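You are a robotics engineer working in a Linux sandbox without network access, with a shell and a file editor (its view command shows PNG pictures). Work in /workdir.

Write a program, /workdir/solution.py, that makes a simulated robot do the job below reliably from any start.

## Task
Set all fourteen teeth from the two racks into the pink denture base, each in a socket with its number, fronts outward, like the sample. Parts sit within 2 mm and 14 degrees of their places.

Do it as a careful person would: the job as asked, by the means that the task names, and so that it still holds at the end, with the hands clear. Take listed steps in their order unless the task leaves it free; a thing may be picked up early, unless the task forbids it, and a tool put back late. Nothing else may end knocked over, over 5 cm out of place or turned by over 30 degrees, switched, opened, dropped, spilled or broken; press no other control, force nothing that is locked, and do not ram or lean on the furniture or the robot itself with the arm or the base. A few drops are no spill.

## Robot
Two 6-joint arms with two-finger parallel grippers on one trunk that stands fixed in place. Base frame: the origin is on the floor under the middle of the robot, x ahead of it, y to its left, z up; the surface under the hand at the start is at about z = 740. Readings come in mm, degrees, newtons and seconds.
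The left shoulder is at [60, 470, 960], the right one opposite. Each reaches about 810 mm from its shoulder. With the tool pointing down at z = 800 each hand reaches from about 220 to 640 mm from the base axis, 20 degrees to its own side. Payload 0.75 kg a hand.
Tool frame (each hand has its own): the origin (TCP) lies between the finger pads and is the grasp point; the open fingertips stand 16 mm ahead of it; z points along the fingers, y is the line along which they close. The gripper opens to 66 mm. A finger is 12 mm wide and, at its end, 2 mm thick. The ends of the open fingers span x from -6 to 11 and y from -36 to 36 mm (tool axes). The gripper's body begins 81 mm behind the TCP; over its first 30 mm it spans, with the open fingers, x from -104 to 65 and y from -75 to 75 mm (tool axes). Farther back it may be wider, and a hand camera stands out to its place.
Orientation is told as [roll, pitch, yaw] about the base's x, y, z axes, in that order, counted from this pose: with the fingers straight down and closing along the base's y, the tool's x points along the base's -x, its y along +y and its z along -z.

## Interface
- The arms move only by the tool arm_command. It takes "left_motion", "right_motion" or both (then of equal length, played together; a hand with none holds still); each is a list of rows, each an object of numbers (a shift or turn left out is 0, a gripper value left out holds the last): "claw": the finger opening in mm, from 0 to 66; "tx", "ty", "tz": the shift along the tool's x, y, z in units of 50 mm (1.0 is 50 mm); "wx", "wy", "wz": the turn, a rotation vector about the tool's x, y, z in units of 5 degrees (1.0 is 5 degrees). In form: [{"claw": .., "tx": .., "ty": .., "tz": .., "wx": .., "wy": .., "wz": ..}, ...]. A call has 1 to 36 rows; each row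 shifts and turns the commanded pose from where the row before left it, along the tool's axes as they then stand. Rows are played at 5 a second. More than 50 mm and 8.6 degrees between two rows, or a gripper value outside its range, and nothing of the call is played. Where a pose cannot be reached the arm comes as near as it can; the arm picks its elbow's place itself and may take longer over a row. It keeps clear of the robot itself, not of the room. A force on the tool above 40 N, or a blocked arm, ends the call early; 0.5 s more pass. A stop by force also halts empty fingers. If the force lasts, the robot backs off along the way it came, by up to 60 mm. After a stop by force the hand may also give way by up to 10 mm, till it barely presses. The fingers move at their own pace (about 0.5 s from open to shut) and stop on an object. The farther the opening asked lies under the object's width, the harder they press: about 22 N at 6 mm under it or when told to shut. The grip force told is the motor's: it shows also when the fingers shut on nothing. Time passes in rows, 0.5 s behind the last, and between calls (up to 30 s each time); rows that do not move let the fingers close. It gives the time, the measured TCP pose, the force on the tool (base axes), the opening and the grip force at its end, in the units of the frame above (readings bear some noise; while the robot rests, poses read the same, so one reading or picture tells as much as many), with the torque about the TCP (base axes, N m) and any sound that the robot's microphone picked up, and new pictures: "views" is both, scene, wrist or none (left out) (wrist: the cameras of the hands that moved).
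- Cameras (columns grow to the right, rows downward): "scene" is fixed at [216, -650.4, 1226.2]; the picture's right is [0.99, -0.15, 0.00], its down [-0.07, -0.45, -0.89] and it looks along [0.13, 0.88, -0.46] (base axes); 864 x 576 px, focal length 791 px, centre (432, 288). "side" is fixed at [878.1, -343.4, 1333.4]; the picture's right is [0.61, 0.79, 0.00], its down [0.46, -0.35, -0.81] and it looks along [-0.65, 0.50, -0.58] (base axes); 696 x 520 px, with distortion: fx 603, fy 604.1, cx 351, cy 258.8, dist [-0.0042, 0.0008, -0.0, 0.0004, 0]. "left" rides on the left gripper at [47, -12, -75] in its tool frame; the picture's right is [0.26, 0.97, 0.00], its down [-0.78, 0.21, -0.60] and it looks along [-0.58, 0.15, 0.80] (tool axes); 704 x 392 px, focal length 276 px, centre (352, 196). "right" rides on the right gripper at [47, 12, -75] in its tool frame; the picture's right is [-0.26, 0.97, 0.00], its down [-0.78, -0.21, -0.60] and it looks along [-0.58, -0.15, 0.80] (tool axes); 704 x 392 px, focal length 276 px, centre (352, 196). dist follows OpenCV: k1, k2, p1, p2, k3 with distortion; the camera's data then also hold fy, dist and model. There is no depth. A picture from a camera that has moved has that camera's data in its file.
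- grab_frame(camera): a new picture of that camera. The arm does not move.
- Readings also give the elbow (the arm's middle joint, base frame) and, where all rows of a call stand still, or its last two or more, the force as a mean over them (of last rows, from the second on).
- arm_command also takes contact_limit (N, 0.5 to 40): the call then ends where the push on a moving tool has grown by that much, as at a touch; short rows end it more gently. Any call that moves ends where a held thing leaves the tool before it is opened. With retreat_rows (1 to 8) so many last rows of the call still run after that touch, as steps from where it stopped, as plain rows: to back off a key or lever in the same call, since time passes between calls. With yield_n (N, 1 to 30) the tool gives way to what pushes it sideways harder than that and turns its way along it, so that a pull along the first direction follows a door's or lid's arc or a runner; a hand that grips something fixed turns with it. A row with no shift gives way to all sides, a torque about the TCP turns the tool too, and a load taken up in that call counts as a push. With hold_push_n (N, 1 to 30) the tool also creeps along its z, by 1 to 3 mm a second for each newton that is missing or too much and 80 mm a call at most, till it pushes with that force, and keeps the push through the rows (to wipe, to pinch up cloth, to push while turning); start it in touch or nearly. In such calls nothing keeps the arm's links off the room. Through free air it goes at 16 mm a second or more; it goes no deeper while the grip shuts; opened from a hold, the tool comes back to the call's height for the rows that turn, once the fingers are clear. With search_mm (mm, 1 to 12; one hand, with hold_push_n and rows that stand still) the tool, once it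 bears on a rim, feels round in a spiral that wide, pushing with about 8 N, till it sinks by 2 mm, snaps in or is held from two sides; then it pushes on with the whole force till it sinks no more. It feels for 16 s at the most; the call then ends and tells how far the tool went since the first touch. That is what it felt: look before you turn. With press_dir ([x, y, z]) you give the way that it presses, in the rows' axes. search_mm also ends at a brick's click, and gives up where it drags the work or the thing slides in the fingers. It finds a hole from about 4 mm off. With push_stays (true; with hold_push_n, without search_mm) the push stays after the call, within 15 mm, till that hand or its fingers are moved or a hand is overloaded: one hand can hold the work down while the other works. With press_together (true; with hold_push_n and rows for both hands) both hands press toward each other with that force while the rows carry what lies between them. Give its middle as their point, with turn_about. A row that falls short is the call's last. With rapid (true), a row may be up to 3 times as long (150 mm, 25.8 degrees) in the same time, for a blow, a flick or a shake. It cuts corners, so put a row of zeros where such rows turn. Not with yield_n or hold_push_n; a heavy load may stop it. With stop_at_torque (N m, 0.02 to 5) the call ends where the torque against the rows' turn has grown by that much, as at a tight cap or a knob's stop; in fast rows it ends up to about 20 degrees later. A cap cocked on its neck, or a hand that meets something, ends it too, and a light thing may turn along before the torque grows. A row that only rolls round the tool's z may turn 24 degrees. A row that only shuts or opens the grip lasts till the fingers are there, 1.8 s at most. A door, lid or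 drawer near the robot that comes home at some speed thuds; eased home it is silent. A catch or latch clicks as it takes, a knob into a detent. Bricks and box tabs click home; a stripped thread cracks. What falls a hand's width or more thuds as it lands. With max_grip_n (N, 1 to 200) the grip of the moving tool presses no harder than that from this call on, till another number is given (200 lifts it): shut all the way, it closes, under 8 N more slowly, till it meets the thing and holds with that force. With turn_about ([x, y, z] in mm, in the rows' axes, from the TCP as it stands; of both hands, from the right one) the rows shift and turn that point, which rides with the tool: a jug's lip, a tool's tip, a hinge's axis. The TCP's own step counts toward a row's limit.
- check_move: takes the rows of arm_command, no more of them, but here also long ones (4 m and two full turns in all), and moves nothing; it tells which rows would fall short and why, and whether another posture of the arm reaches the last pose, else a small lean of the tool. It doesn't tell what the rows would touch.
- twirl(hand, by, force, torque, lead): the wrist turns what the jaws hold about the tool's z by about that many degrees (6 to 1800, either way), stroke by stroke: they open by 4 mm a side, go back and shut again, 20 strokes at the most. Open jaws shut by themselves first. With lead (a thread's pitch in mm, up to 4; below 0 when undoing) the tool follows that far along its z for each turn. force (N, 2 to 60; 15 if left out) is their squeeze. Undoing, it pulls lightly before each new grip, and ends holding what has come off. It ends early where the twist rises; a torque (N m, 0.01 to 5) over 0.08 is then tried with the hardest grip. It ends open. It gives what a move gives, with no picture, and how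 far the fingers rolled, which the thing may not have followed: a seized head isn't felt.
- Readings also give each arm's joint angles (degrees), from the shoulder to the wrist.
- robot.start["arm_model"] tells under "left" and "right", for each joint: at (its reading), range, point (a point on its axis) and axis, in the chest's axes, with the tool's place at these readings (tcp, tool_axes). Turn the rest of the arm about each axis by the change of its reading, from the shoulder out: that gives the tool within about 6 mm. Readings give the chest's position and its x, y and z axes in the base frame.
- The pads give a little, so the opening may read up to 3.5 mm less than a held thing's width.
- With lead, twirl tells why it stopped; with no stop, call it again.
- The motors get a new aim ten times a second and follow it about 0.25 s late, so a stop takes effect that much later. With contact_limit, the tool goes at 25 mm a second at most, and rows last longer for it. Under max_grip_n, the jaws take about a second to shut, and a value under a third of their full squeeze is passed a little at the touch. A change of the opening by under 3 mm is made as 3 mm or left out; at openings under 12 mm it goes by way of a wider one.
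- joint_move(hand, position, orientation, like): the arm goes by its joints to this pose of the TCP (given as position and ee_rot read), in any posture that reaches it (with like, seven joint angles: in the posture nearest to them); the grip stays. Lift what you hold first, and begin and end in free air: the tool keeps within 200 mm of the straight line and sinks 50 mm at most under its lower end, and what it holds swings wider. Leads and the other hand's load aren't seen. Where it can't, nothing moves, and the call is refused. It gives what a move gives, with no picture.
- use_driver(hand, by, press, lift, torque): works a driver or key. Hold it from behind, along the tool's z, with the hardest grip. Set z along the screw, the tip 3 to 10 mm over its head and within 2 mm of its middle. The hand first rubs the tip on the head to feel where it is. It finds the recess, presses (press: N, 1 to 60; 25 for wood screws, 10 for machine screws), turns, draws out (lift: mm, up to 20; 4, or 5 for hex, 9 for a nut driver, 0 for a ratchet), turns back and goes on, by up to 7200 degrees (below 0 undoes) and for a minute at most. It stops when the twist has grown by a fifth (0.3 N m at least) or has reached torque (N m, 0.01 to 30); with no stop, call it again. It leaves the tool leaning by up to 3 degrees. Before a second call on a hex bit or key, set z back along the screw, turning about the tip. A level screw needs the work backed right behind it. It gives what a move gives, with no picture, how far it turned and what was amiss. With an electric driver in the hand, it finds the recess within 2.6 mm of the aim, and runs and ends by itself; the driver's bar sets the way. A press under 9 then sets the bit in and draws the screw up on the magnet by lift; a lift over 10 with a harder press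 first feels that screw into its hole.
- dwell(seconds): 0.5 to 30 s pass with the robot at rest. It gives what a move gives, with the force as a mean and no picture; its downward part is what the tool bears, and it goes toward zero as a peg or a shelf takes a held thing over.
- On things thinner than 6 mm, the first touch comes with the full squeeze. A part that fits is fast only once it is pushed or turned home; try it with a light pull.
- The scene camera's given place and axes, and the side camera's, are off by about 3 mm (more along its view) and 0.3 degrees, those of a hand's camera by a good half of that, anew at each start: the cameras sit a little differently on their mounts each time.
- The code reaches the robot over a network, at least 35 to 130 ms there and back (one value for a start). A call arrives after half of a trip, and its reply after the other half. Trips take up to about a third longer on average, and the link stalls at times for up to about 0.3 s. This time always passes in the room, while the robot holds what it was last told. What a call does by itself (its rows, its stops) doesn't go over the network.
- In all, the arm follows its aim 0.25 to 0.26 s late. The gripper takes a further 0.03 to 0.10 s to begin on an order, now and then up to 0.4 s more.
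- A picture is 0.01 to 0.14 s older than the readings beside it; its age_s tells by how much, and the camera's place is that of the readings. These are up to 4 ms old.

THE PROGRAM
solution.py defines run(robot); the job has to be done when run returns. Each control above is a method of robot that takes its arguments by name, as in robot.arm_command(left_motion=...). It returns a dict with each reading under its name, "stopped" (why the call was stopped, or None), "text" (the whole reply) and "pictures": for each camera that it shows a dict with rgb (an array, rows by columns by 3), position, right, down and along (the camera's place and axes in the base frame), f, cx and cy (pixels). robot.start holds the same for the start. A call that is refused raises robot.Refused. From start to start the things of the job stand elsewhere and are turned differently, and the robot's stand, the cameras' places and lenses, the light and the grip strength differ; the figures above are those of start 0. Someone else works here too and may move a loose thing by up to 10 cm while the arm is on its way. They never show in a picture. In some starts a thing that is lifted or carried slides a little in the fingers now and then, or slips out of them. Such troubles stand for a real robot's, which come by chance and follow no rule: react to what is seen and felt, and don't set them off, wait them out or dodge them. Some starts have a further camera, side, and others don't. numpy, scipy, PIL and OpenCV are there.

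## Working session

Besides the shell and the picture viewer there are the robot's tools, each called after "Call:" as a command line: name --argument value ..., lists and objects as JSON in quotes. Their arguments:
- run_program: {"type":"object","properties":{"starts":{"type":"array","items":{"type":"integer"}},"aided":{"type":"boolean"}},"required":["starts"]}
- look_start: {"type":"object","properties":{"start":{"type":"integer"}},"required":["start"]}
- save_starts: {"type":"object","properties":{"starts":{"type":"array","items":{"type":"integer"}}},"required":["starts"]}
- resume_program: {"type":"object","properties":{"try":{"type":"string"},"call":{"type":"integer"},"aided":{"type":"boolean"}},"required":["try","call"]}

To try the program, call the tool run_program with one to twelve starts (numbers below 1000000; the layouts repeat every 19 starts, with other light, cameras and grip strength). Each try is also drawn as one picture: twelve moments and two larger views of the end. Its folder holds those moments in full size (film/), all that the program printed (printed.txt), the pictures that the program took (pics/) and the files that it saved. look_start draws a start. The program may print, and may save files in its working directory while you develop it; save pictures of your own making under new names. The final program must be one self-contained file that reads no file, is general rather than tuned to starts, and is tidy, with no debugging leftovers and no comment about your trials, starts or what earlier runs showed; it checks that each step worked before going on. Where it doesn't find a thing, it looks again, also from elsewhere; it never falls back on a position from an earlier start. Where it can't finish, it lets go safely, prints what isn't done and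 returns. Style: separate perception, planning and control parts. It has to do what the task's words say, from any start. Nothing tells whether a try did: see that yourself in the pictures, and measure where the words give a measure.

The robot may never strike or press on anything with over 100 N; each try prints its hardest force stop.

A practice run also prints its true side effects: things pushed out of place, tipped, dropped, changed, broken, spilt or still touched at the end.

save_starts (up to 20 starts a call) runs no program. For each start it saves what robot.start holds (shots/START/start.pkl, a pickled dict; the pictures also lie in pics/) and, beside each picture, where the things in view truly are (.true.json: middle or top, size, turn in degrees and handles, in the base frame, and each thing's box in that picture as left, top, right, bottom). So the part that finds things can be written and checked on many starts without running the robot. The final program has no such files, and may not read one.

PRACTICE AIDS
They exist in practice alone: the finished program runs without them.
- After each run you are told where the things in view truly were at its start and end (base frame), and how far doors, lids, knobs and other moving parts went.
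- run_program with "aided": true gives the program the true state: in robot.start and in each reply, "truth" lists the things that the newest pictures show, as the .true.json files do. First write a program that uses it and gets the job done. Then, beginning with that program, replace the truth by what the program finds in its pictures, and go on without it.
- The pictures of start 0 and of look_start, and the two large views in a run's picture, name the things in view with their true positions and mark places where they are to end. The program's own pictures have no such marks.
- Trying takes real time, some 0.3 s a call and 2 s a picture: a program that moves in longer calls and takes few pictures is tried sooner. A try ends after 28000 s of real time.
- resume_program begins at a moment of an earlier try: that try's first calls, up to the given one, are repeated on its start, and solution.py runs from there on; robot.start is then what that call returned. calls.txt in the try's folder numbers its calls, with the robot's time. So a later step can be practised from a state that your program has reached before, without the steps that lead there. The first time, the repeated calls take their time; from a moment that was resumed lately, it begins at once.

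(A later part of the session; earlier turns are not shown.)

```bash
cd /workdir; cat src/d_base.py src/e_spot.py src/f_seat.py src/g_table.py
```

```text
# ======================================================================================
# Perception: the denture base
# ======================================================================================

def blobs(mask, smallest):
    """The centres and areas of a mask's connected parts."""
    _, _, stats, centres = cv2.connectedComponentsWithStats(mask.astype(np.uint8))
    big = np.flatnonzero(stats[1:, cv2.CC_STAT_AREA] >= smallest) + 1
    return centres[big], stats[big, cv2.CC_STAT_AREA]


def pink_places(view):
    """Where pink things of about the base's size are, were they as high as the base."""
    places = []
    for centre, area in zip(*blobs(cv2.morphologyEx(view.pink.astype(np.uint8), cv2.MORPH_CLOSE,
                                                    np.ones((5, 5), np.uint8)), 60)):
        place = view.on_level(centre, RIM_Z - 5)
        if 400 < area / view.scale_at(place) ** 2 < 7000:
            places.append(place)
    return places


def draw_base(yaw, eye, filled, scale, half):
    """How red the base looks on the level of its rims, to an eye at some offset, at scale pixels to the millimetre."""
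    def pixels(points):
        rays = carry(turn('z', yaw), points) - eye
        return np.round(((eye - rays * eye[2] / rays[:, 2:])[:, :2] * scale + half) * 16).astype(np.int32)

    image = np.zeros((2 * half + 1, 2 * half + 1), np.uint8)
    cv2.fillPoly(image, [pixels(GUM_LINE - PALATE_DEPTH * UP)], 220, cv2.LINE_AA, 4)
    for depth, shade in ((9, 160), (4.5, 180), (0, 250)):
        cv2.polylines(image, [pixels(GUM_LINE - depth * UP)], False, shade, round(GUM_WIDTH * scale) - 1, cv2.LINE_AA, 4)
    cv2.fillPoly(image, [pixels(socket.rim) for socket in SOCKETS], 60, cv2.LINE_AA, 4)
    for shape, seat in crowns_in(filled):
        cv2.fillConvexPoly(image, cv2.convexHull(pixels(carry(seat, shape.surface[::16]))), 20, cv2.LINE_AA, 4)
    return image.astype(np.float32)


def match_base(view, near, filled, yaws=range(0, 360, 8), sizes=(1.0,)):
    """Find the base within a few centimetres of a place: the match's quality and the base's pose.

    sizes are the apparent sizes to try, for a camera whose height is uncertain.
    """
    scale, half, span, eye = 1.5, 66, 115, view.camera[:3, 3]
    xs, ys = np.meshgrid(*2 * [np.arange(-span, span + 1) / scale])
    ground = np.dstack([near[0] + xs, near[1] + ys, np.full(xs.shape, RIM_Z)])
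    seen = view.shows(ground, 0).astype(np.float32)
    above = sample(np.clip(view.redness, 0, None), view.project(ground)) * seen
    correlate = partial(cv2.matchTemplate, method=cv2.TM_CCORR)
    count, total, squares = (correlate(image, np.ones((2 * half + 1,) * 2, np.float32)) for image in (seen, above, above ** 2))

    def match(yaw, size):
        drawing = draw_base(yaw, eye - ground[span, span], filled, scale * size, half) / 250
        mean = correlate(seen, drawing) / (count + 1)
        spreads = (correlate(seen, drawing ** 2) - count * mean ** 2 + 50) * (squares - total ** 2 / (count + 1) + 1)
        _, score, _, (column, row) = cv2.minMaxLoc((correlate(above, drawing) - mean * total) / np.sqrt(spreads))
        return score, yaw, size, ground[row + half, column + half]

    rough = max((match(yaw, 1.0) for yaw in yaws), key=lambda found: found[0])[1]
    score, yaw, size, place = max((match(yaw, size) for yaw in rough + np.arange(-9, 10, 1.5) for size in sizes),
                                  key=lambda found: found[0])
    return score, standing(*eye + (place - eye) / size, yaw)


def blocked(teeth, points, directions):
    """Whether rays from some points run into any of some teeth, given as (shape, pose)."""
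    samples = (points[:, None] + np.arange(1.0, 17.0)[:, None] * directions[:, None]).reshape(-1, 3)
    hit = np.zeros(len(samples), bool)
    for shape, frame in teeth:
        near = np.flatnonzero(length(samples - carry(frame, (0, 0, 9))) < 11)
        hit[near] |= shape.lookup(carry(inverse(frame), samples[near]))[:, 0] < 0.6
    return hit.reshape(len(points), 16).any(1)


def seated_teeth(sockets):
    """Shapes and poses, in the base's frame, of the teeth that fill some sockets."""
    return [(SHAPES[socket.kind], socket.seat) for socket in sockets]


def rim_edges(view, base, reach, filled=(), others=()):
    """Match the rims of the empty sockets.  others are further teeth, in the base's frame."""
    sockets = [socket for socket in SOCKETS if socket not in filled]
    corners = np.reshape([socket.rim for socket in sockets], (-1, 3))
    sides = np.reshape([np.roll(socket.rim, -1, 0) for socket in sockets], (-1, 3)) - corners
    points = (corners[:, None] + np.linspace(0.22, 0.78, 4)[:, None] * sides[:, None]).reshape(-1, 3)
    camera = inverse(base) @ view.camera
    pixels = view.project(points, camera)
    along = unit(view.project(points + 0.01 * np.repeat(sides, 4, 0), camera) - pixels)
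    outward = along[:, ::-1] * [-1, 1]
    found, clear = find_edges(view.redness, pixels, outward, reach, 0.035)
    visible = view.shows(carry(base, points))
    visible &= ~blocked(seated_teeth(filled) + list(others), points, unit(camera[:3, 3] - points))
    clear &= visible & (sample(view.pink, found + outward) > 0.5)
    return Edges(view, points[clear], found[clear], outward[clear], visible.sum())


def crown_edges(view, base, reach, filled, others=()):
    """Match the outlines of the seated teeth where no other tooth lies before or behind them."""
    camera, teeth = inverse(base) @ view.camera, seated_teeth(filled)
    points, normals = [np.zeros((0, 3))], [np.zeros((0, 3))]
    for index, (shape, seat) in enumerate(teeth):
        crown = shape.surface[shape.surface[:, 2] > ROOT_LENGTH + 1.5]
        spots, faces = carry(seat, crown), shape.lookup(crown)[:, 1:4] @ seat[:3, :3].T
        rays = unit(spots - camera[:3, 3])
        outline = np.flatnonzero(np.abs((faces * rays).sum(1)) < 0.12)[::3]
        spots, faces, rays = spots[outline], faces[outline], rays[outline]
        rest = teeth[:index] + teeth[index + 1:] + list(others)
        free = ~(blocked(rest, spots + faces, rays) | blocked(rest, spots + faces, -rays))
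        points.append(spots[free])
        normals.append(faces[free])
    points, normals = np.vstack(points), np.vstack(normals)
    pixels = view.project(points, camera)
    outward = unit(view.project(points + 0.01 * normals, camera) - pixels)
    found, clear = find_edges(-view.yellowness, pixels, outward, reach, 0.035)
    visible = view.shows(carry(base, points + normals))
    clear &= visible
    return Edges(view, points[clear], found[clear], outward[clear], visible.sum())


def fit_base(view, base, spread, reaches, filled=(), others=(), focus=(0, 0)):
    """Refine the base's pose on the rims of its sockets and the outlines of its teeth, most closely round a focus.

    spread is how far each of the six coordinates may be off.  Returns the pose and the
    share of the edge points in view that agree with it, less a little where these are few.
    """
    x, agreement = np.zeros(6), 0
    for reach in reaches:
        matches = [find(view, base @ motion(x * spread), reach, filled, others) for find in (rim_edges, crown_edges)]
        weights = np.concatenate([trust * (1 + 3 * np.exp(-(gap(edges.points, focus) / 8) ** 2))
                                  for edges, trust in zip(matches, (0.8, 0.25))])

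        def misfit(x):
            camera = inverse(base @ motion(x * spread)) @ view.camera
            errors = np.concatenate([edges.errors(camera) for edges in matches])
            return errors / np.sqrt(1 + (errors * 4 / reach) ** 2)

        x = least_squares(lambda x: np.r_[weights * misfit(x), x], x, max_nfev=10).x
        agreement = np.sum(np.abs(misfit(x)) < 0.3) / (sum(edges.sought for edges in matches) + 30)
    return base @ motion(x * spread), agreement


def sight_base(view, near, within):
    """The empty base's pose as a view shows it, whether or not its camera is calibrated, and how well it agrees."""
    fits = [fit_base(view, match_base(view, place, (), sizes=(0.88, 0.94, 1.0, 1.06, 1.12))[1], (25, 25, 25, 18, 18, 18), (5, 3, 2, 1.5, 1.5))
            for place in pink_places(view) if gap(place, near) < within]
    return max(fits, key=lambda fit: fit[1], default=(None, 0))


def track_base(view, base, filled, others=(), focus=(0, 0)):
    """The base's pose in a calibrated view; None if it is not about where it was."""
    likeness, rough = match_base(view, base[:3, 3], filled, [yaw_of(base)])
    found, agreement = fit_base(view, rough, (1, 1, 0.05, 0.01, 0.01, 1), (3, 2, 1.5), filled, others, focus)
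    change = step_of(inverse(base) @ found)
    note('sight', '%.2f %.2f' % (likeness, agreement), change)  #DEV
    return found if (likeness > 0.74 or agreement > 0.25) and length(change[:2]) < 12 and abs(change[5]) < 9 else None


def levelled(base):
    return standing(*base[:2, 3], RIM_Z, yaw_of(base))


# ======================================================================================
# Perception: spotting teeth
# ======================================================================================

SPOT_Z = TABLE_Z + 10.2     # the middle of a standing tooth


def ivory_spots(view):
    """The pixels at the middles of small ivory things on the table."""
    level = np.clip(view.yellowness * 300 + 128, 0, 255).astype(np.uint8)
    excess = view.yellowness - (cv2.medianBlur(level, 61) - 128.0) / 300
    red, green, _ = np.moveaxis(cv2.GaussianBlur(view.colour, (0, 0), 0.8), -1, 0)
    ivory = (excess > 0.06) & (green > 0.17) & (red > 0.95 * green) & (red < 1.25 * green)
    near_pink = cv2.dilate(cv2.erode(view.pink.astype(np.uint8), np.ones((2, 2))), np.ones((19, 19))) > 0
    spots = []
    for centre, area in zip(*blobs(ivory, 8)):
        place = view.on_level(centre, SPOT_Z)
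        distance = length(place - view.camera[:3, 3])
        solid = view.scale_at(place) ** 3 * distance / view.focal
        if (distance < view.focal * 1.4 and 18 < area / solid < 230 and view.shows(place, 8)
                and not near_pink[int(centre[1]), int(centre[0])]):
            spots.append(centre)
    view.forget()
    return np.reshape(spots, (-1, 2))


def locate_spot(sightings, near, within):
    """Where the rays of some (view, pixels) meet in the spots nearest to a place; None if too few see one."""
    across, targets = [], []
    for view, pixels in sightings:
        distances = length(pixels - view.project(near)) / view.scale_at(near)
        if distances.min(initial=np.inf) < within:
            ray = view.rays(pixels[distances.argmin()])
            across.append(np.eye(3) - np.outer(ray, ray))
            targets.append(across[-1] @ view.camera[:3, 3])
    if len(across) < 2:
        return None
    return np.linalg.solve(sum(across) + 0.002 * np.eye(3), sum(targets) + 0.002 * near)


def chances_to_see(sightings, places):
    return sum(view.shows(places, 8) & (length(places - view.camera[:3, 3]) < view.focal * 1.2) for view, _ in sightings)


def gather_spots(sightings, radius):
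    """Group the spots of several views by their places on the table.

    sightings is a list of (view, pixels).  Returns the groups' places, how many views saw each
    and how many could have, and the (view, group indices, pixels) of each view.
    """
    places = np.vstack([view.on_level(pixels, SPOT_Z) for view, pixels in sightings])
    owner, marks = np.repeat(range(len(sightings)), [len(pixels) for _, pixels in sightings]), []
    group, close = np.full(len(places), -1), gap(places[:, None], places) < radius
    while (support := (close & (group < 0)).sum(1) * (group < 0)).any():
        members = close[support.argmax()] & (group < 0)
        group[members] = len(marks)
        marks.append(np.median(places[members], axis=0))
    marks = np.reshape(marks, (-1, 3))
    votes = np.array([len(set(owner[group == index])) for index in range(len(marks))])
    return marks, votes, chances_to_see(sightings, marks), [(view, group[owner == index], pixels)
                                                            for index, (view, pixels) in enumerate(sightings)]


# ======================================================================================
# Perception: the teeth in the base
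# ======================================================================================

def crowns_in(sockets, base=np.eye(4)):
    return [(SEATED_SHAPES[socket.kind], base @ socket.seat) for socket in sockets]


def crown_share(views, socket, filled):
    """How much ivory most of some views, in the base's frame, show where a socket's crown would be."""
    shares, others = [], crowns_in(other for other in filled if other is not socket)
    for view in views:
        core = morphed(cv2.MORPH_ERODE, silhouettes(view, crowns_in([socket])), 2) > grown(silhouettes(view, others), 1)
        core &= ~view.finger_mask
        red, green, _ = view.colour[core].T + 0.04
        if core.sum() >= 15:
            shares.append(np.mean(view.yellowness[core] - 0.2 * np.log(red / green) > 0.035))
    return sorted(shares)[len(shares) // 3] if shares else np.nan


def seat_height(views, socket, filled):
    """How far the tooth in a socket stands above its seat, from some views in the base's frame."""
    shape, others = SEATED_SHAPES[socket.kind], crowns_in(other for other in filled if other is not socket)
    patches = Patches(views, hull(socket.frame @ shift(0, 0, -1), 0.5), others, slack=0.4)
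    guess = Match(shape, socket.seat, shift(0, 0, 4), (0.3, 0.3, 2, 4, 4, 4))
    starts = [replace(guess, change=np.eye(6)[2] * height) for height in (0, 3)]
    patches.separate(np.any([patches.cover(shape, start.frame) for start in starts], axis=0))
    return patches.contest(starts, 0)[0].change[2]


def stray_spots(view, filled, on_plate):
    """The pixels at the middles of ivory things on the base, other than its seated teeth; the view is in its frame.

    The plate round the gum is nearly the colour of a tooth, so spots on it mean little.
    """
    ring = carry(turn('z', np.arange(0, 360, 5)), (BASE_RADIUS - 5, 0, -PALATE_DEPTH))
    rounds = (GUM_LINE[:, None] + carry(turn('z', np.arange(0, 360, 45)), (GUM_WIDTH / 2 - 1.5, 0, -1))).reshape(-1, 3)
    outline = np.vstack([ring, ring + 14 * UP] if on_plate else [rounds, rounds - 7 * UP])
    within = np.zeros(view.rgb.shape[:2], np.uint8)
    cv2.fillConvexPoly(within, cv2.convexHull(view.project(outline).astype(np.int32)), 1)
    if not on_plate:
        within &= closed(view.pink, round(7 * view.scale_at(np.zeros(3))))
    plate = np.median(sample(view.yellowness, view.project(ring[view.shows(ring)])))
    red, green, _ = np.moveaxis(cv2.GaussianBlur(view.colour, (0, 0), 0.8), -1, 0)
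    ivory = (view.yellowness > max(plate, 0.06) + 0.03) & (green > 0.17) & (red < 1.25 * green) & ~view.finger_mask
    ivory &= within > grown(silhouettes(view, crowns_in(filled)), 2)
    return blobs(opened(ivory, 2), 12 * view.scale_at(np.zeros(3)) ** 2)[0]


def find_strays(views, filled, on_plate=False):
    """Where some views, in the base's frame, show teeth on the base that are not seated."""
    sightings, places = [(view, stray_spots(view, filled, on_plate)) for view in views], []
    for view, pixels in sightings:
        for place in view.on_level(pixels, 0):
            for within in (12, 5):
                place = None if place is None else locate_spot(sightings, place, within)
            if place is not None and abs(place[2]) < 16 and all(length(place - other) > 8 for other in places):
                places.append(place)
    return places
# ======================================================================================
# Perception: what stands on the table
# ======================================================================================

MAP_CELL = 2.0
MAP_CORNER = np.array([60.0, -560.0, TABLE_Z])
MAP_POINTS = MAP_CORNER + MAP_CELL * np.indices((420, 560, 1))[..., 0].transpose(1, 2, 0)


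def map_cells(points):
    cells = np.clip((points[..., :2] - MAP_CORNER[:2]) / MAP_CELL + 0.5, 0, np.subtract(MAP_POINTS.shape[:2], 1))
    return tuple(np.moveaxis(cells.astype(int), -1, 0))


def shade_map(views):
    """How bright each of MAP_POINTS is in most views, as a share of the table round it; 0 if unseen."""
    layers = []
    for view in views:
        seen = view.shows(MAP_POINTS) & (gap(MAP_POINTS, view.camera[:3, 3]) < 330)
        grey = sample(view.colour.min(2), view.project(MAP_POINTS)) * seen
        table = cv2.morphologyEx(cv2.medianBlur(grey, 5), cv2.MORPH_CLOSE, np.ones((61, 61), np.uint8))
        layers.append(np.where(seen, grey / np.maximum(table, 0.6), np.inf))
        view.forget()
    middle = np.isfinite(layers).sum(0, keepdims=True) // 2
    return np.nan_to_num(np.take_along_axis(np.sort(layers, axis=0), middle, 0)[0], posinf=0).astype(np.float32)


def map_table(views):
    """Masks over MAP_POINTS of the racks, and of all else that does not look like bare table."""
    shade = closed(shade_map(views), 1)
    racks = np.zeros(shade.shape, np.uint8)
    for outline in cv2.findContours(opened(closed(shade < 0.55, 3), 6), cv2.RETR_LIST, cv2.CHAIN_APPROX_SIMPLE)[0]:
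        width, span = np.sort(cv2.minAreaRect(outline)[1]) * MAP_CELL
        if 35 < width < 68 and 130 < span < 200:
            cv2.fillConvexPoly(racks, cv2.convexHull(outline), 1)
    return racks > 0, closed(opened((shade < 0.86) & (grown(racks, 6) == 0), 3), 12) > 0
```

```bash
cd /workdir; cat src/f_fit.py src/n_survey.py
```

```text
# ======================================================================================
# Perception: fitting a tooth's shape to pictures
# ======================================================================================

def blurred(images, sigma):
    """Blur a stack of images with any number of channels."""
    return cv2.GaussianBlur(images.reshape(-1, *images.shape[2:]), (0, 0), sigma).reshape(images.shape)


def widened(masks, radius):
    return np.array([grown(mask, radius) > 0 for mask in masks])


def fill_in(images, known):
    """Spread the known pixels of a stack of images over the others."""
    weights = known[..., None].astype(np.float32)
    layers = np.concatenate([images * weights, weights], -1)
    spread = sum(share * np.array([cv2.GaussianBlur(layer, (0, 0), sigma) for layer in layers])
                 for sigma, share in ((1.0, 1.0), (2.0, 1e-2), (4.0, 1e-4), (12.0, 1e-6)))
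    return np.where(known[..., None], images, spread[..., :-1] / (spread[..., -1:] + 1e-14))


def silhouettes(view, teeth):
    """A mask of what some teeth, given as (shape, pose), cover in a view."""
    mask = np.zeros(view.rgb.shape[:2], np.uint8)
    for shape, frame in teeth:
        outline = view.project(carry(frame, shape.surface[::2]))
        if np.abs(outline).max() < 3 * view.size[0]:
            cv2.fillConvexPoly(mask, cv2.convexHull(np.round(outline * 8).astype(np.int32)), 1, shift=3)
    return mask


@dataclass(eq=False)
class Match:
    """A shape near an expected pose, and how badly it fits some pictures there."""
    shape: Shape
    expected: np.ndarray
    hinge: np.ndarray       # the axes, in the tooth's frame, along and about which it may be off
    spread: tuple           # by how much it may be off
    change: np.ndarray = field(default_factory=lambda: np.zeros(6))
    offsets: np.ndarray = None      # for each view, pixels by which it lies off its calibration
    cost: float = np.inf
    lead: float = np.inf    # how many times worse the best different match was

    @property
    def frame(self):
        return self.expected @ self.hinge @ motion(self.change) @ inverse(self.hinge)

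    @property
    def middle(self):
        return carry(self.frame, (0, 0, self.shape.height / 2))

    def resembles(self, other, degrees):
        change = inverse(self.frame) @ other.frame
        return other.shape is self.shape and length(self.middle - other.middle) < 4 and any(
            length(step_of(change @ turn('z', yaw))[3:]) < degrees for yaw in range(0, 360, self.shape.period))


class Patches:
    """The parts of some views round a place, to be compared with drawings of a tooth.

    A drawing is the background, filled in from around the tooth, with the shape laid over it,
    shaded by whatever light fits best.  Brightness, yellowness and redness are compared.
    """

    CHANNELS = np.array([[0.3, 0.5, 1], [0.6, 0.5, -1], [0.1, -1, 0]], np.float32)
    NOISE = np.array([0.045, 0.02, 0.04], np.float32)
    BLUR = (0.75, 1.1)      # of brightness and of colour, in pixels
    STIFFNESS = np.diag([0.1, 20, 20, 20] + [100] * 7).astype(np.float32)       # against uneven light
    DOUBT = 8.0             # the cost of being off by as much as expected

    def __init__(self, views, corners, others=(), slack=0.8):
        """corners enclose the place; other teeth are disregarded; each view may be off by slack pixels."""
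        self.views, self.slack = views, slack
        outlines = np.array([view.project(corners) for view in views])
        size = np.minimum(np.ptp(outlines, axis=1).max(0).astype(int) + 10, 150)
        starts = np.round((outlines.min(1) + outlines.max(1) - size) / 2).astype(int)
        self.pixels = starts[:, None, None] + np.indices(size).T
        self.area = size.prod()
        self.image = blurred(self.cut([view.colour for view in views]) @ self.CHANNELS, 0.5)
        self.usable = ~self.cut([view.finger_mask | (grown(silhouettes(view, others), 1) > 0) for view in views]) & np.array(
            [np.all((pixels >= 0) & (pixels < view.size), -1) for view, pixels in zip(views, self.pixels)])
        smooth = blurred(self.image, 0.8)
        ratio = smooth[..., 1] / (smooth[..., 0] + 0.1)
        usual = np.median(ratio, axis=(1, 2), keepdims=True)
        marked = 0.45 * np.percentile(ratio - usual, 96, axis=(1, 2), keepdims=True)
        self.ivory = (ratio - usual > np.clip(marked, 0.04, 0.1)) & (smooth[..., 2] < 0.3 * smooth[..., 0])
        self.palest = np.stack([np.minimum(usual.ravel(), 0.05) + 0.08, np.zeros(len(views))], -1)
        self.separate(self.ivory)

    def cut(self, images):
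        cells = [np.clip(pixels, 0, view.size - 1) for view, pixels in zip(self.views, self.pixels)]
        return np.array([image[cell[..., 1], cell[..., 0]] for image, cell in zip(images, cells)])

    def cover(self, shape, frame, offsets=None):
        """The pixels that a shape covers."""
        return self.draw(shape, frame, self.cast(shape, frame, offsets))[..., 0] > 0.5

    def outline(self, matches):
        """What some matches cover, with the ivory that adjoins it."""
        covered = np.any([self.cover(match.shape, match.frame, match.offsets) for match in matches], axis=0)
        return covered | (self.ivory & widened(covered, 2))

    def separate(self, teeth):
        """Fill in the background behind a mask."""
        self.background = fill_in(self.image, self.usable & ~widened(teeth, 3))
        self.weights = (self.usable[..., None] / self.NOISE).astype(np.float32)

    def cast(self, shape, frame, offsets):
        """The rays that meet a shape: their pixels, directions, first and deepest points, and widths."""
        pixels = self.pixels if offsets is None else self.pixels - offsets[:, None, None]
        directions = np.vstack([view.rays(own).reshape(-1, 3) for view, own in zip(self.views, pixels)])
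        origins = np.repeat([view.camera[:3, 3] for view in self.views], self.area, axis=0)
        rays, first, deepest = shape.trace(carry(inverse(frame), origins), directions @ frame[:3, :3])
        origins, directions = origins[rays], directions[rays]
        widths = np.array([1 / view.scale_at(frame[:3, 3]) for view in self.views])[rays // self.area]
        return rays, directions, origins + first[:, None] * directions, origins + deepest[:, None] * directions, widths

    def draw(self, shape, frame, cast):
        """Images of the terms that the shading is made of; the first is how much of a pixel is covered."""
        rays, directions, first, deepest, widths = cast
        back = inverse(frame)
        cover = np.clip(0.5 - shape.lookup(carry(back, deepest))[:, 0] / widths / 1.2, 0, 1)
        points, directions = carry(back, first), directions @ frame[:3, :3]
        values = shape.lookup(points)
        facing = np.maximum(-(values[:, 1:4] * directions).sum(1), 0.35)
        points = points + directions * np.clip(values[:, 0] / facing, -0.6, 0.3)[:, None]
        values = shape.lookup(points)
        x, y, z = frame[:3, :3] @ unit(values[:, 1:4]).T
        shelter = np.maximum(values[:, 4] + 0.36 * values[:, 0] - 0.4, 0) * (points[:, 2] > 10)
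        terms = np.zeros((self.usable.size, len(self.STIFFNESS)), np.float32)
        terms[rays] = (cover * np.array([np.ones_like(x), x, y, z, x * y, x * z, y * z, x * x - y * y, z * z - 0.3,
                                         4 * shelter, points[:, 2] / 10 - 1])).T
        return terms.reshape(*self.usable.shape, -1)

    def layers(self, terms, light):
        """The lit tooth and what it leaves of the background, each blurred as the three channels are."""
        both = np.stack([(terms @ light[:, None, :, None])[..., 0], terms[..., 0]], -1)
        sharp, soft = (blurred(both, sigma) for sigma in self.BLUR)
        tooth, cover = np.moveaxis(np.stack([sharp, soft, soft], -1), -2, 0)
        return tooth, (1 - cover) * self.background

    def illuminate(self, terms):
        """The light and tint that fit best, the misfit that is left, and each pixel's trust."""
        count = len(self.views)
        basis = blurred(terms, self.BLUR[0])
        wanted = (self.image[..., 0] - (1 - basis[..., 0]) * self.background[..., 0]).reshape(count, -1, 1)
        basis, trust = basis.reshape(count, self.area, -1), np.ones_like(self.image)
        for _ in range(2):
            weights = trust * self.weights ** 2
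            weighted = (basis * weights[..., 0].reshape(count, -1, 1)).swapaxes(1, 2)
            light = np.linalg.solve(weighted @ basis + self.STIFFNESS, weighted @ wanted)[..., 0]
            tooth, rest = self.layers(terms, light)
            tint = (weights * tooth * (self.image - rest)).sum((1, 2)) / ((weights * tooth ** 2).sum((1, 2)) + 1e-6)
            tint = np.c_[np.ones(count), np.clip(tint[:, 1:], self.palest, (0.6, 0.2))].astype(np.float32)[:, None, None]
            misfit = (tooth * tint + rest - self.image) * self.weights
            trust = 1 / (1 + misfit ** 2 / 4)
        return light, tint, misfit, trust, basis

    def slopes(self, match, free, cast, light, tint, trust, basis):
        """How the misfit changes with the free coordinates of a match, less what the light could explain."""
        def drawing(step):
            frame = replace(match, change=match.change + step).frame
            tooth, rest = self.layers(self.draw(match.shape, frame, cast), light)
            return tooth * tint + rest

        count, root, start = len(self.views), self.weights * np.sqrt(trust), drawing(0)
        steps = np.diag([0.1] * 3 + [1.0] * 3)[free]
        columns = np.stack([(drawing(step) - start) * root / float(step.sum()) for step in steps], -1)
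        columns = columns.reshape(count, self.area, 3, -1)
        basis = basis * root[..., 0].reshape(count, -1, 1)
        across = basis.swapaxes(1, 2)
        columns[:, :, 0] -= basis @ np.linalg.solve(across @ basis + self.STIFFNESS, across @ columns[:, :, 0])
        return columns.reshape(count, -1, len(free))

    def refine(self, match, rounds=6):
        """Improve a match."""
        count, free = len(self.views), np.flatnonzero(match.spread)
        scales = np.r_[np.take(match.spread, free), np.full(2 * count, self.slack)]
        x = np.r_[match.change[free], np.zeros(2 * count) if match.offsets is None else match.offsets.ravel()] / scales
        best = None
        for remaining in range(rounds, -1, -1):
            change, offsets = np.split(x * scales, [len(free)])
            match = replace(match, change=change @ np.eye(6)[free], offsets=offsets.reshape(-1, 2))
            cast = self.cast(match.shape, match.frame, match.offsets)
            light, tint, misfit, trust, basis = self.illuminate(self.draw(match.shape, match.frame, cast))
            match.cost = float(4 * np.log1p(misfit ** 2 / 4).sum() + self.DOUBT * x @ x)
            gain = np.inf if best is None else best.cost - match.cost
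            best = match if gain > 0 else best
            if not remaining or abs(gain) < 0.001 * match.cost:
                return best
            slopes = self.slopes(match, free, cast, light, tint, trust, basis)
            jacobian = np.zeros((count, slopes.shape[1], len(x)), np.float32)
            jacobian[..., :len(free)] = slopes
            for index, view in enumerate(self.views):
                across = (match.expected @ match.hinge)[:3, :3].T @ view.camera[:3, :2] / view.scale_at(match.middle)
                jacobian[index, :, len(free) + 2 * index:][:, :2] = slopes[index, :, :3] @ across
            jacobian = jacobian.reshape(-1, len(x)) * scales
            x = x - 1.2 * np.linalg.solve(jacobian.T @ jacobian + self.DOUBT * np.eye(len(x)),
                                          jacobian.T @ (misfit * np.sqrt(trust)).ravel() + self.DOUBT * x)

    def contest(self, matches, likeness=12):
        """Refine rival matches, dropping the poor and the duplicate ones; the best comes first."""
        for rounds, survivors in ((1, 20), (2, 10), (4, 6), (6, 6)):
            ranked = sorted((self.refine(match, rounds) for match in matches), key=lambda match: match.cost)
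            matches = []
            for match in ranked:
                if len(matches) < survivors and not any(match.resembles(other, likeness) for other in matches):
                    matches.append(match)
            self.separate(self.outline([match for match in matches[:2] if match.cost < 1.5 * matches[0].cost]))
        return matches

    def unexplained(self, match):
        """The cost of a match as a share of the cost of there being no tooth."""
        return match.cost / (4 * np.log1p(((self.background - self.image) * self.weights) ** 2 / 4).sum())


def hull(frame, margin=0.0):
    """Points that enclose any tooth in a pose."""
    ring = [carry(turn('z', yaw), (5.5 + margin, 0, 0)) for yaw in range(0, 360, 45)]
    return carry(frame, [point + z * UP for point in ring for z in (-1 - margin, 18 + margin)])


def upright(shape, foot, yaw):
    """The guess that a tooth stands, on the table if its foot is low enough."""
    if foot[2] > TABLE_Z + 7:
        return Match(shape, standing(*foot, yaw), shift(0, 0, 8), (2, 2, 2, 15, 15, 40))
    return Match(shape, standing(*foot[:2], TABLE_Z, yaw), shift(0, 0, 8), (2, 2, 0.9, 0, 0, 40),
                 np.eye(6)[2] * np.clip(foot[2] - TABLE_Z, -3, 3))


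def lying(shape, place, direction, roll=0, tilt=82):
    """The guess that a tooth lies with its crown in some direction, on the table if the place is low enough."""
    frame = standing(*place, direction) @ turn('y', tilt) @ turn('z', roll) @ shift(0, 0, -10)
    drop = carry(frame, shape.surface)[:, 2].min() - TABLE_Z
    spread = (0.7, 2, 2, 25, 5, 15) if drop < 8 else (2, 2, 2, 25, 15, 25)
    return Match(shape, shift(0, 0, -drop * (drop < 8)) @ frame, standing(0, 0, 10, -roll), spread)


def lying_guesses(shape, place, direction):
    """On each of its four faces; an incisor can also rest on the hollow of its back."""
    attitudes = [(roll, 82) for roll in range(0, shape.period, 90)] + [(270, 110)] * ('incisor' in shape.kind)
    return [lying(shape, place, direction + way, *attitude) for attitude in attitudes for way in (0, 180)]


def match_standing(views, place, kinds, others):
    patches = Patches(views, hull(shift(*place - 10 * UP), 4), others)
    rough = patches.contest([upright(SHAPES['premolar'], place - (SPOT_Z - TABLE_Z) * UP, 0)])[0]
    patches = Patches(views, hull(rough.frame, 1), others)
    patches.separate(patches.outline([rough]))
    matches = patches.contest([upright(SHAPES[kind], rough.frame[:3, 3], yaw)
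                               for kind in kinds for yaw in range(0, SHAPES[kind].period, 30)])
    return matches, patches.unexplained(matches[0])


def match_lying(views, place, kinds, others):
    patches = Patches(views, hull(shift(*place - 8 * UP), 6), others)
    rough = patches.contest([lying(SHAPES['premolar'], place, direction) for direction in range(0, 360, 30)])[0]
    matches = patches.contest([guess for kind in kinds for guess in
                               lying_guesses(SHAPES[kind], carry(rough.frame, (0, 0, 10)), heading(rough.frame[:3, 2]))])
    return matches, patches.unexplained(matches[0])


def recognise(views, place, kinds, others=()):
    """The likely ways in which a tooth of one of some kinds stands or lies near a place, the best first.

    others are the teeth round it, as (shape, pose).  Also tells how much the best leaves unexplained.
    """
    results = []
    for matcher in (match_standing, match_lying)[::1 if abs(place[2] - SPOT_Z) < 3 else -1]:
        results.append(matcher(views, place, kinds, others))
        if results[-1][1] < 0.2:
            break
    return min(results, key=lambda result: result[1])


def lead_of(matches):
    """How many times worse than the best match the best different one is."""
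    rivals = [match for match in matches if not match.resembles(matches[0], 35)]
    return rivals[0].cost / matches[0].cost if rivals else np.inf


def look_again(view, tooth, others):
    """A tooth's pose as one view shows it, if it has only shifted a little; and how well that fits."""
    patches = Patches([view], hull(tooth.frame, 3), others, slack=0.01)
    match = Match(tooth.shape, tooth.frame, inverse(tooth.frame) @ shift(*tooth.middle), (2, 2, 0.01, 0, 0, 2))
    for _ in range(2):
        match = patches.refine(match)
        patches.separate(patches.outline([match]))
    return match, patches.unexplained(match)


def fit_in_hand(view, shape, expected, spread):
    """The pose of a held tooth in the tool's frame, and how well that fits.

    spread is told about the grip: across the camera's line of sight, from finger to finger, and along it.
    """
    patches = Patches([view.from_frame(view.tool)], hull(expected, 2), slack=0.05)
    sight = turn('y', heading((FINGERTIP - view.calibration.mount[:3, 3])[[2, 0]]))
    guess = Match(shape, expected, inverse(expected) @ shift(*GRIP_POINT) @ sight, spread)
    starts = [replace(guess, change=np.r_[0, 0, 0, 1.2 * np.multiply(way, spread[3:5]), 0])
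              for way in ((0, 0), (1, 0), (-1, 0), (0, 1), (0, -1))]
    patches.separate(np.any([patches.cover(shape, start.frame) for start in starts], axis=0))
    match = patches.contest(starts, 4)[0]
    return match, patches.unexplained(match)


# ======================================================================================
# Control: looking round and calibrating
# ======================================================================================

def survey(arm, twist=0):
    """Views of the part of the table that an arm reaches; a twist of the hand gives other ones."""
    views, inward = [], -np.sign(arm.chain.shoulder[1])
    for azimuth, radius, lean, spin in ((14, 370, 0, 20), (12, 540, 0, -30), (26, 600, 14, 25), (32, 450, 0, -50),
                                        (45, 350, -8, 10), (56, 480, 0, -25), (44, 590, 10, 0)):
        tool = (shift(*arm.chain.shoulder[:2], TABLE_Z + 150) @ turn('z', inward * azimuth) @ shift(radius, 0, 0)
                @ turn('y', 180 - lean) @ turn('z', inward * (spin + twist)))
        views.append(arm.look_from(arm.calibration.solve(tool)))
    return views


def look_over(arm, place):
    """Views of the table all round a place."""
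    stations = (face(arm, np.r_[place[:2], TABLE_Z], 135, 0, 0, spin) for spin in (0, -110, 110, 55))
    return [arm.look_from(joints) for joints in stations if joints is not None]


def circle_base(arm, near):
    """Look at the base from many sides: the matched rims and the base's pose in each view."""
    sightings, place, failures = [], np.r_[near[:2], RIM_Z], 0
    for distance, lean, side_lean, spin in ((70, 0, 0, 0), (50, 0, 0, -75), (45, 0, 22, -150), (45, 24, 0, -95),
                                            (40, 20, -20, -10), (45, 0, -24, 80), (50, 0, 0, 155), (45, 26, 18, 60)):
        joints = face(arm, place, distance if sightings else 70, lean, side_lean, spin)
        if joints is not None and (sightings or failures < 3):
            view = arm.look_from(joints)
            base, agreement = sight_base(view, place, 90)
            note('circle', arm.hand, '%.2f' % agreement, None if base is None else base[:3, 3])  #DEV
            if agreement > 0.4:
                sightings.append((rim_edges(view, base, 1.5), base))
                place = np.r_[base[:2, 3], base[2, 3] if len(sightings) > 1 else max(base[2, 3], RIM_Z)]
            else:
                failures += 1
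                place = place if sightings or base is None else np.r_[base[:2, 3], RIM_Z]
            view.forget()
    arm.park()
    return sightings


def find_base(arms, views):
    """Let the arms circle each pink thing until one proves to be the base; its sightings."""
    places, tried = [], []
    for view in views:
        places += pink_places(view)
        view.forget()
    for place in sorted(places, key=lambda place: abs(place[1])):
        if all(gap(place, other) > 60 for other in tried):
            tried.append(place)
            nearer, further = sorted(arms, key=lambda arm: gap(arm.chain.shoulder, place))
            sightings = circle_base(nearer, place)
            if sightings:
                return sightings + circle_base(further, sightings[0][1][:3, 3])
    raise Trouble('the pink base was not found')


def look_round(arms):
    """Calibrate both arms.  Returns the evidence for that, and the ivory spots in all views."""
    evidence, views = Evidence(), []
    for arm in arms:
        own = survey(arm)
        arm.park()
        for reach in (14, 5, 2):
            fingers = [finger_edges(view, reach) for view in own[1:5]]
            Evidence(fingers).calibrate()
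        for view in own:
            view.forget()
        evidence.fingers += fingers
        views += own
    for view in views:
        view.relocate()
    sightings = find_base(arms, views)
    evidence.rims = [edges for edges, _ in sightings]
    evidence.base = levelled(sightings[0][1])
    evidence.calibrate()
    seen = [(view, ivory_spots(view)) for view in views + [edges.view for edges in evidence.rims]]
    for radius in (10, 6, 4):
        for view in views:
            view.relocate()
        marks, votes, chances, spots = gather_spots(seen, radius)
        sure = (votes >= 3) & (votes > 0.5 * chances)
        numbers = np.cumsum(sure) - 1
        evidence.marks, evidence.levels = marks[sure], [(SPOT_Z, 1.0)] * sure.sum()
        evidence.spots = [(view, numbers[which[sure[which]]], pixels[sure[which]]) for view, which, pixels in spots]
        evidence.calibrate()
    misfits = [np.median(np.abs(edges.errors(inverse(evidence.base) @ edges.view.camera))) for edges in evidence.rims]
    note('rims', np.array(misfits) * 10, 'marks', len(evidence.marks))  #DEV
    if np.percentile(misfits, 80) > 2:
        raise Trouble('the views of the base do not agree')
    return evidence, seen
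```

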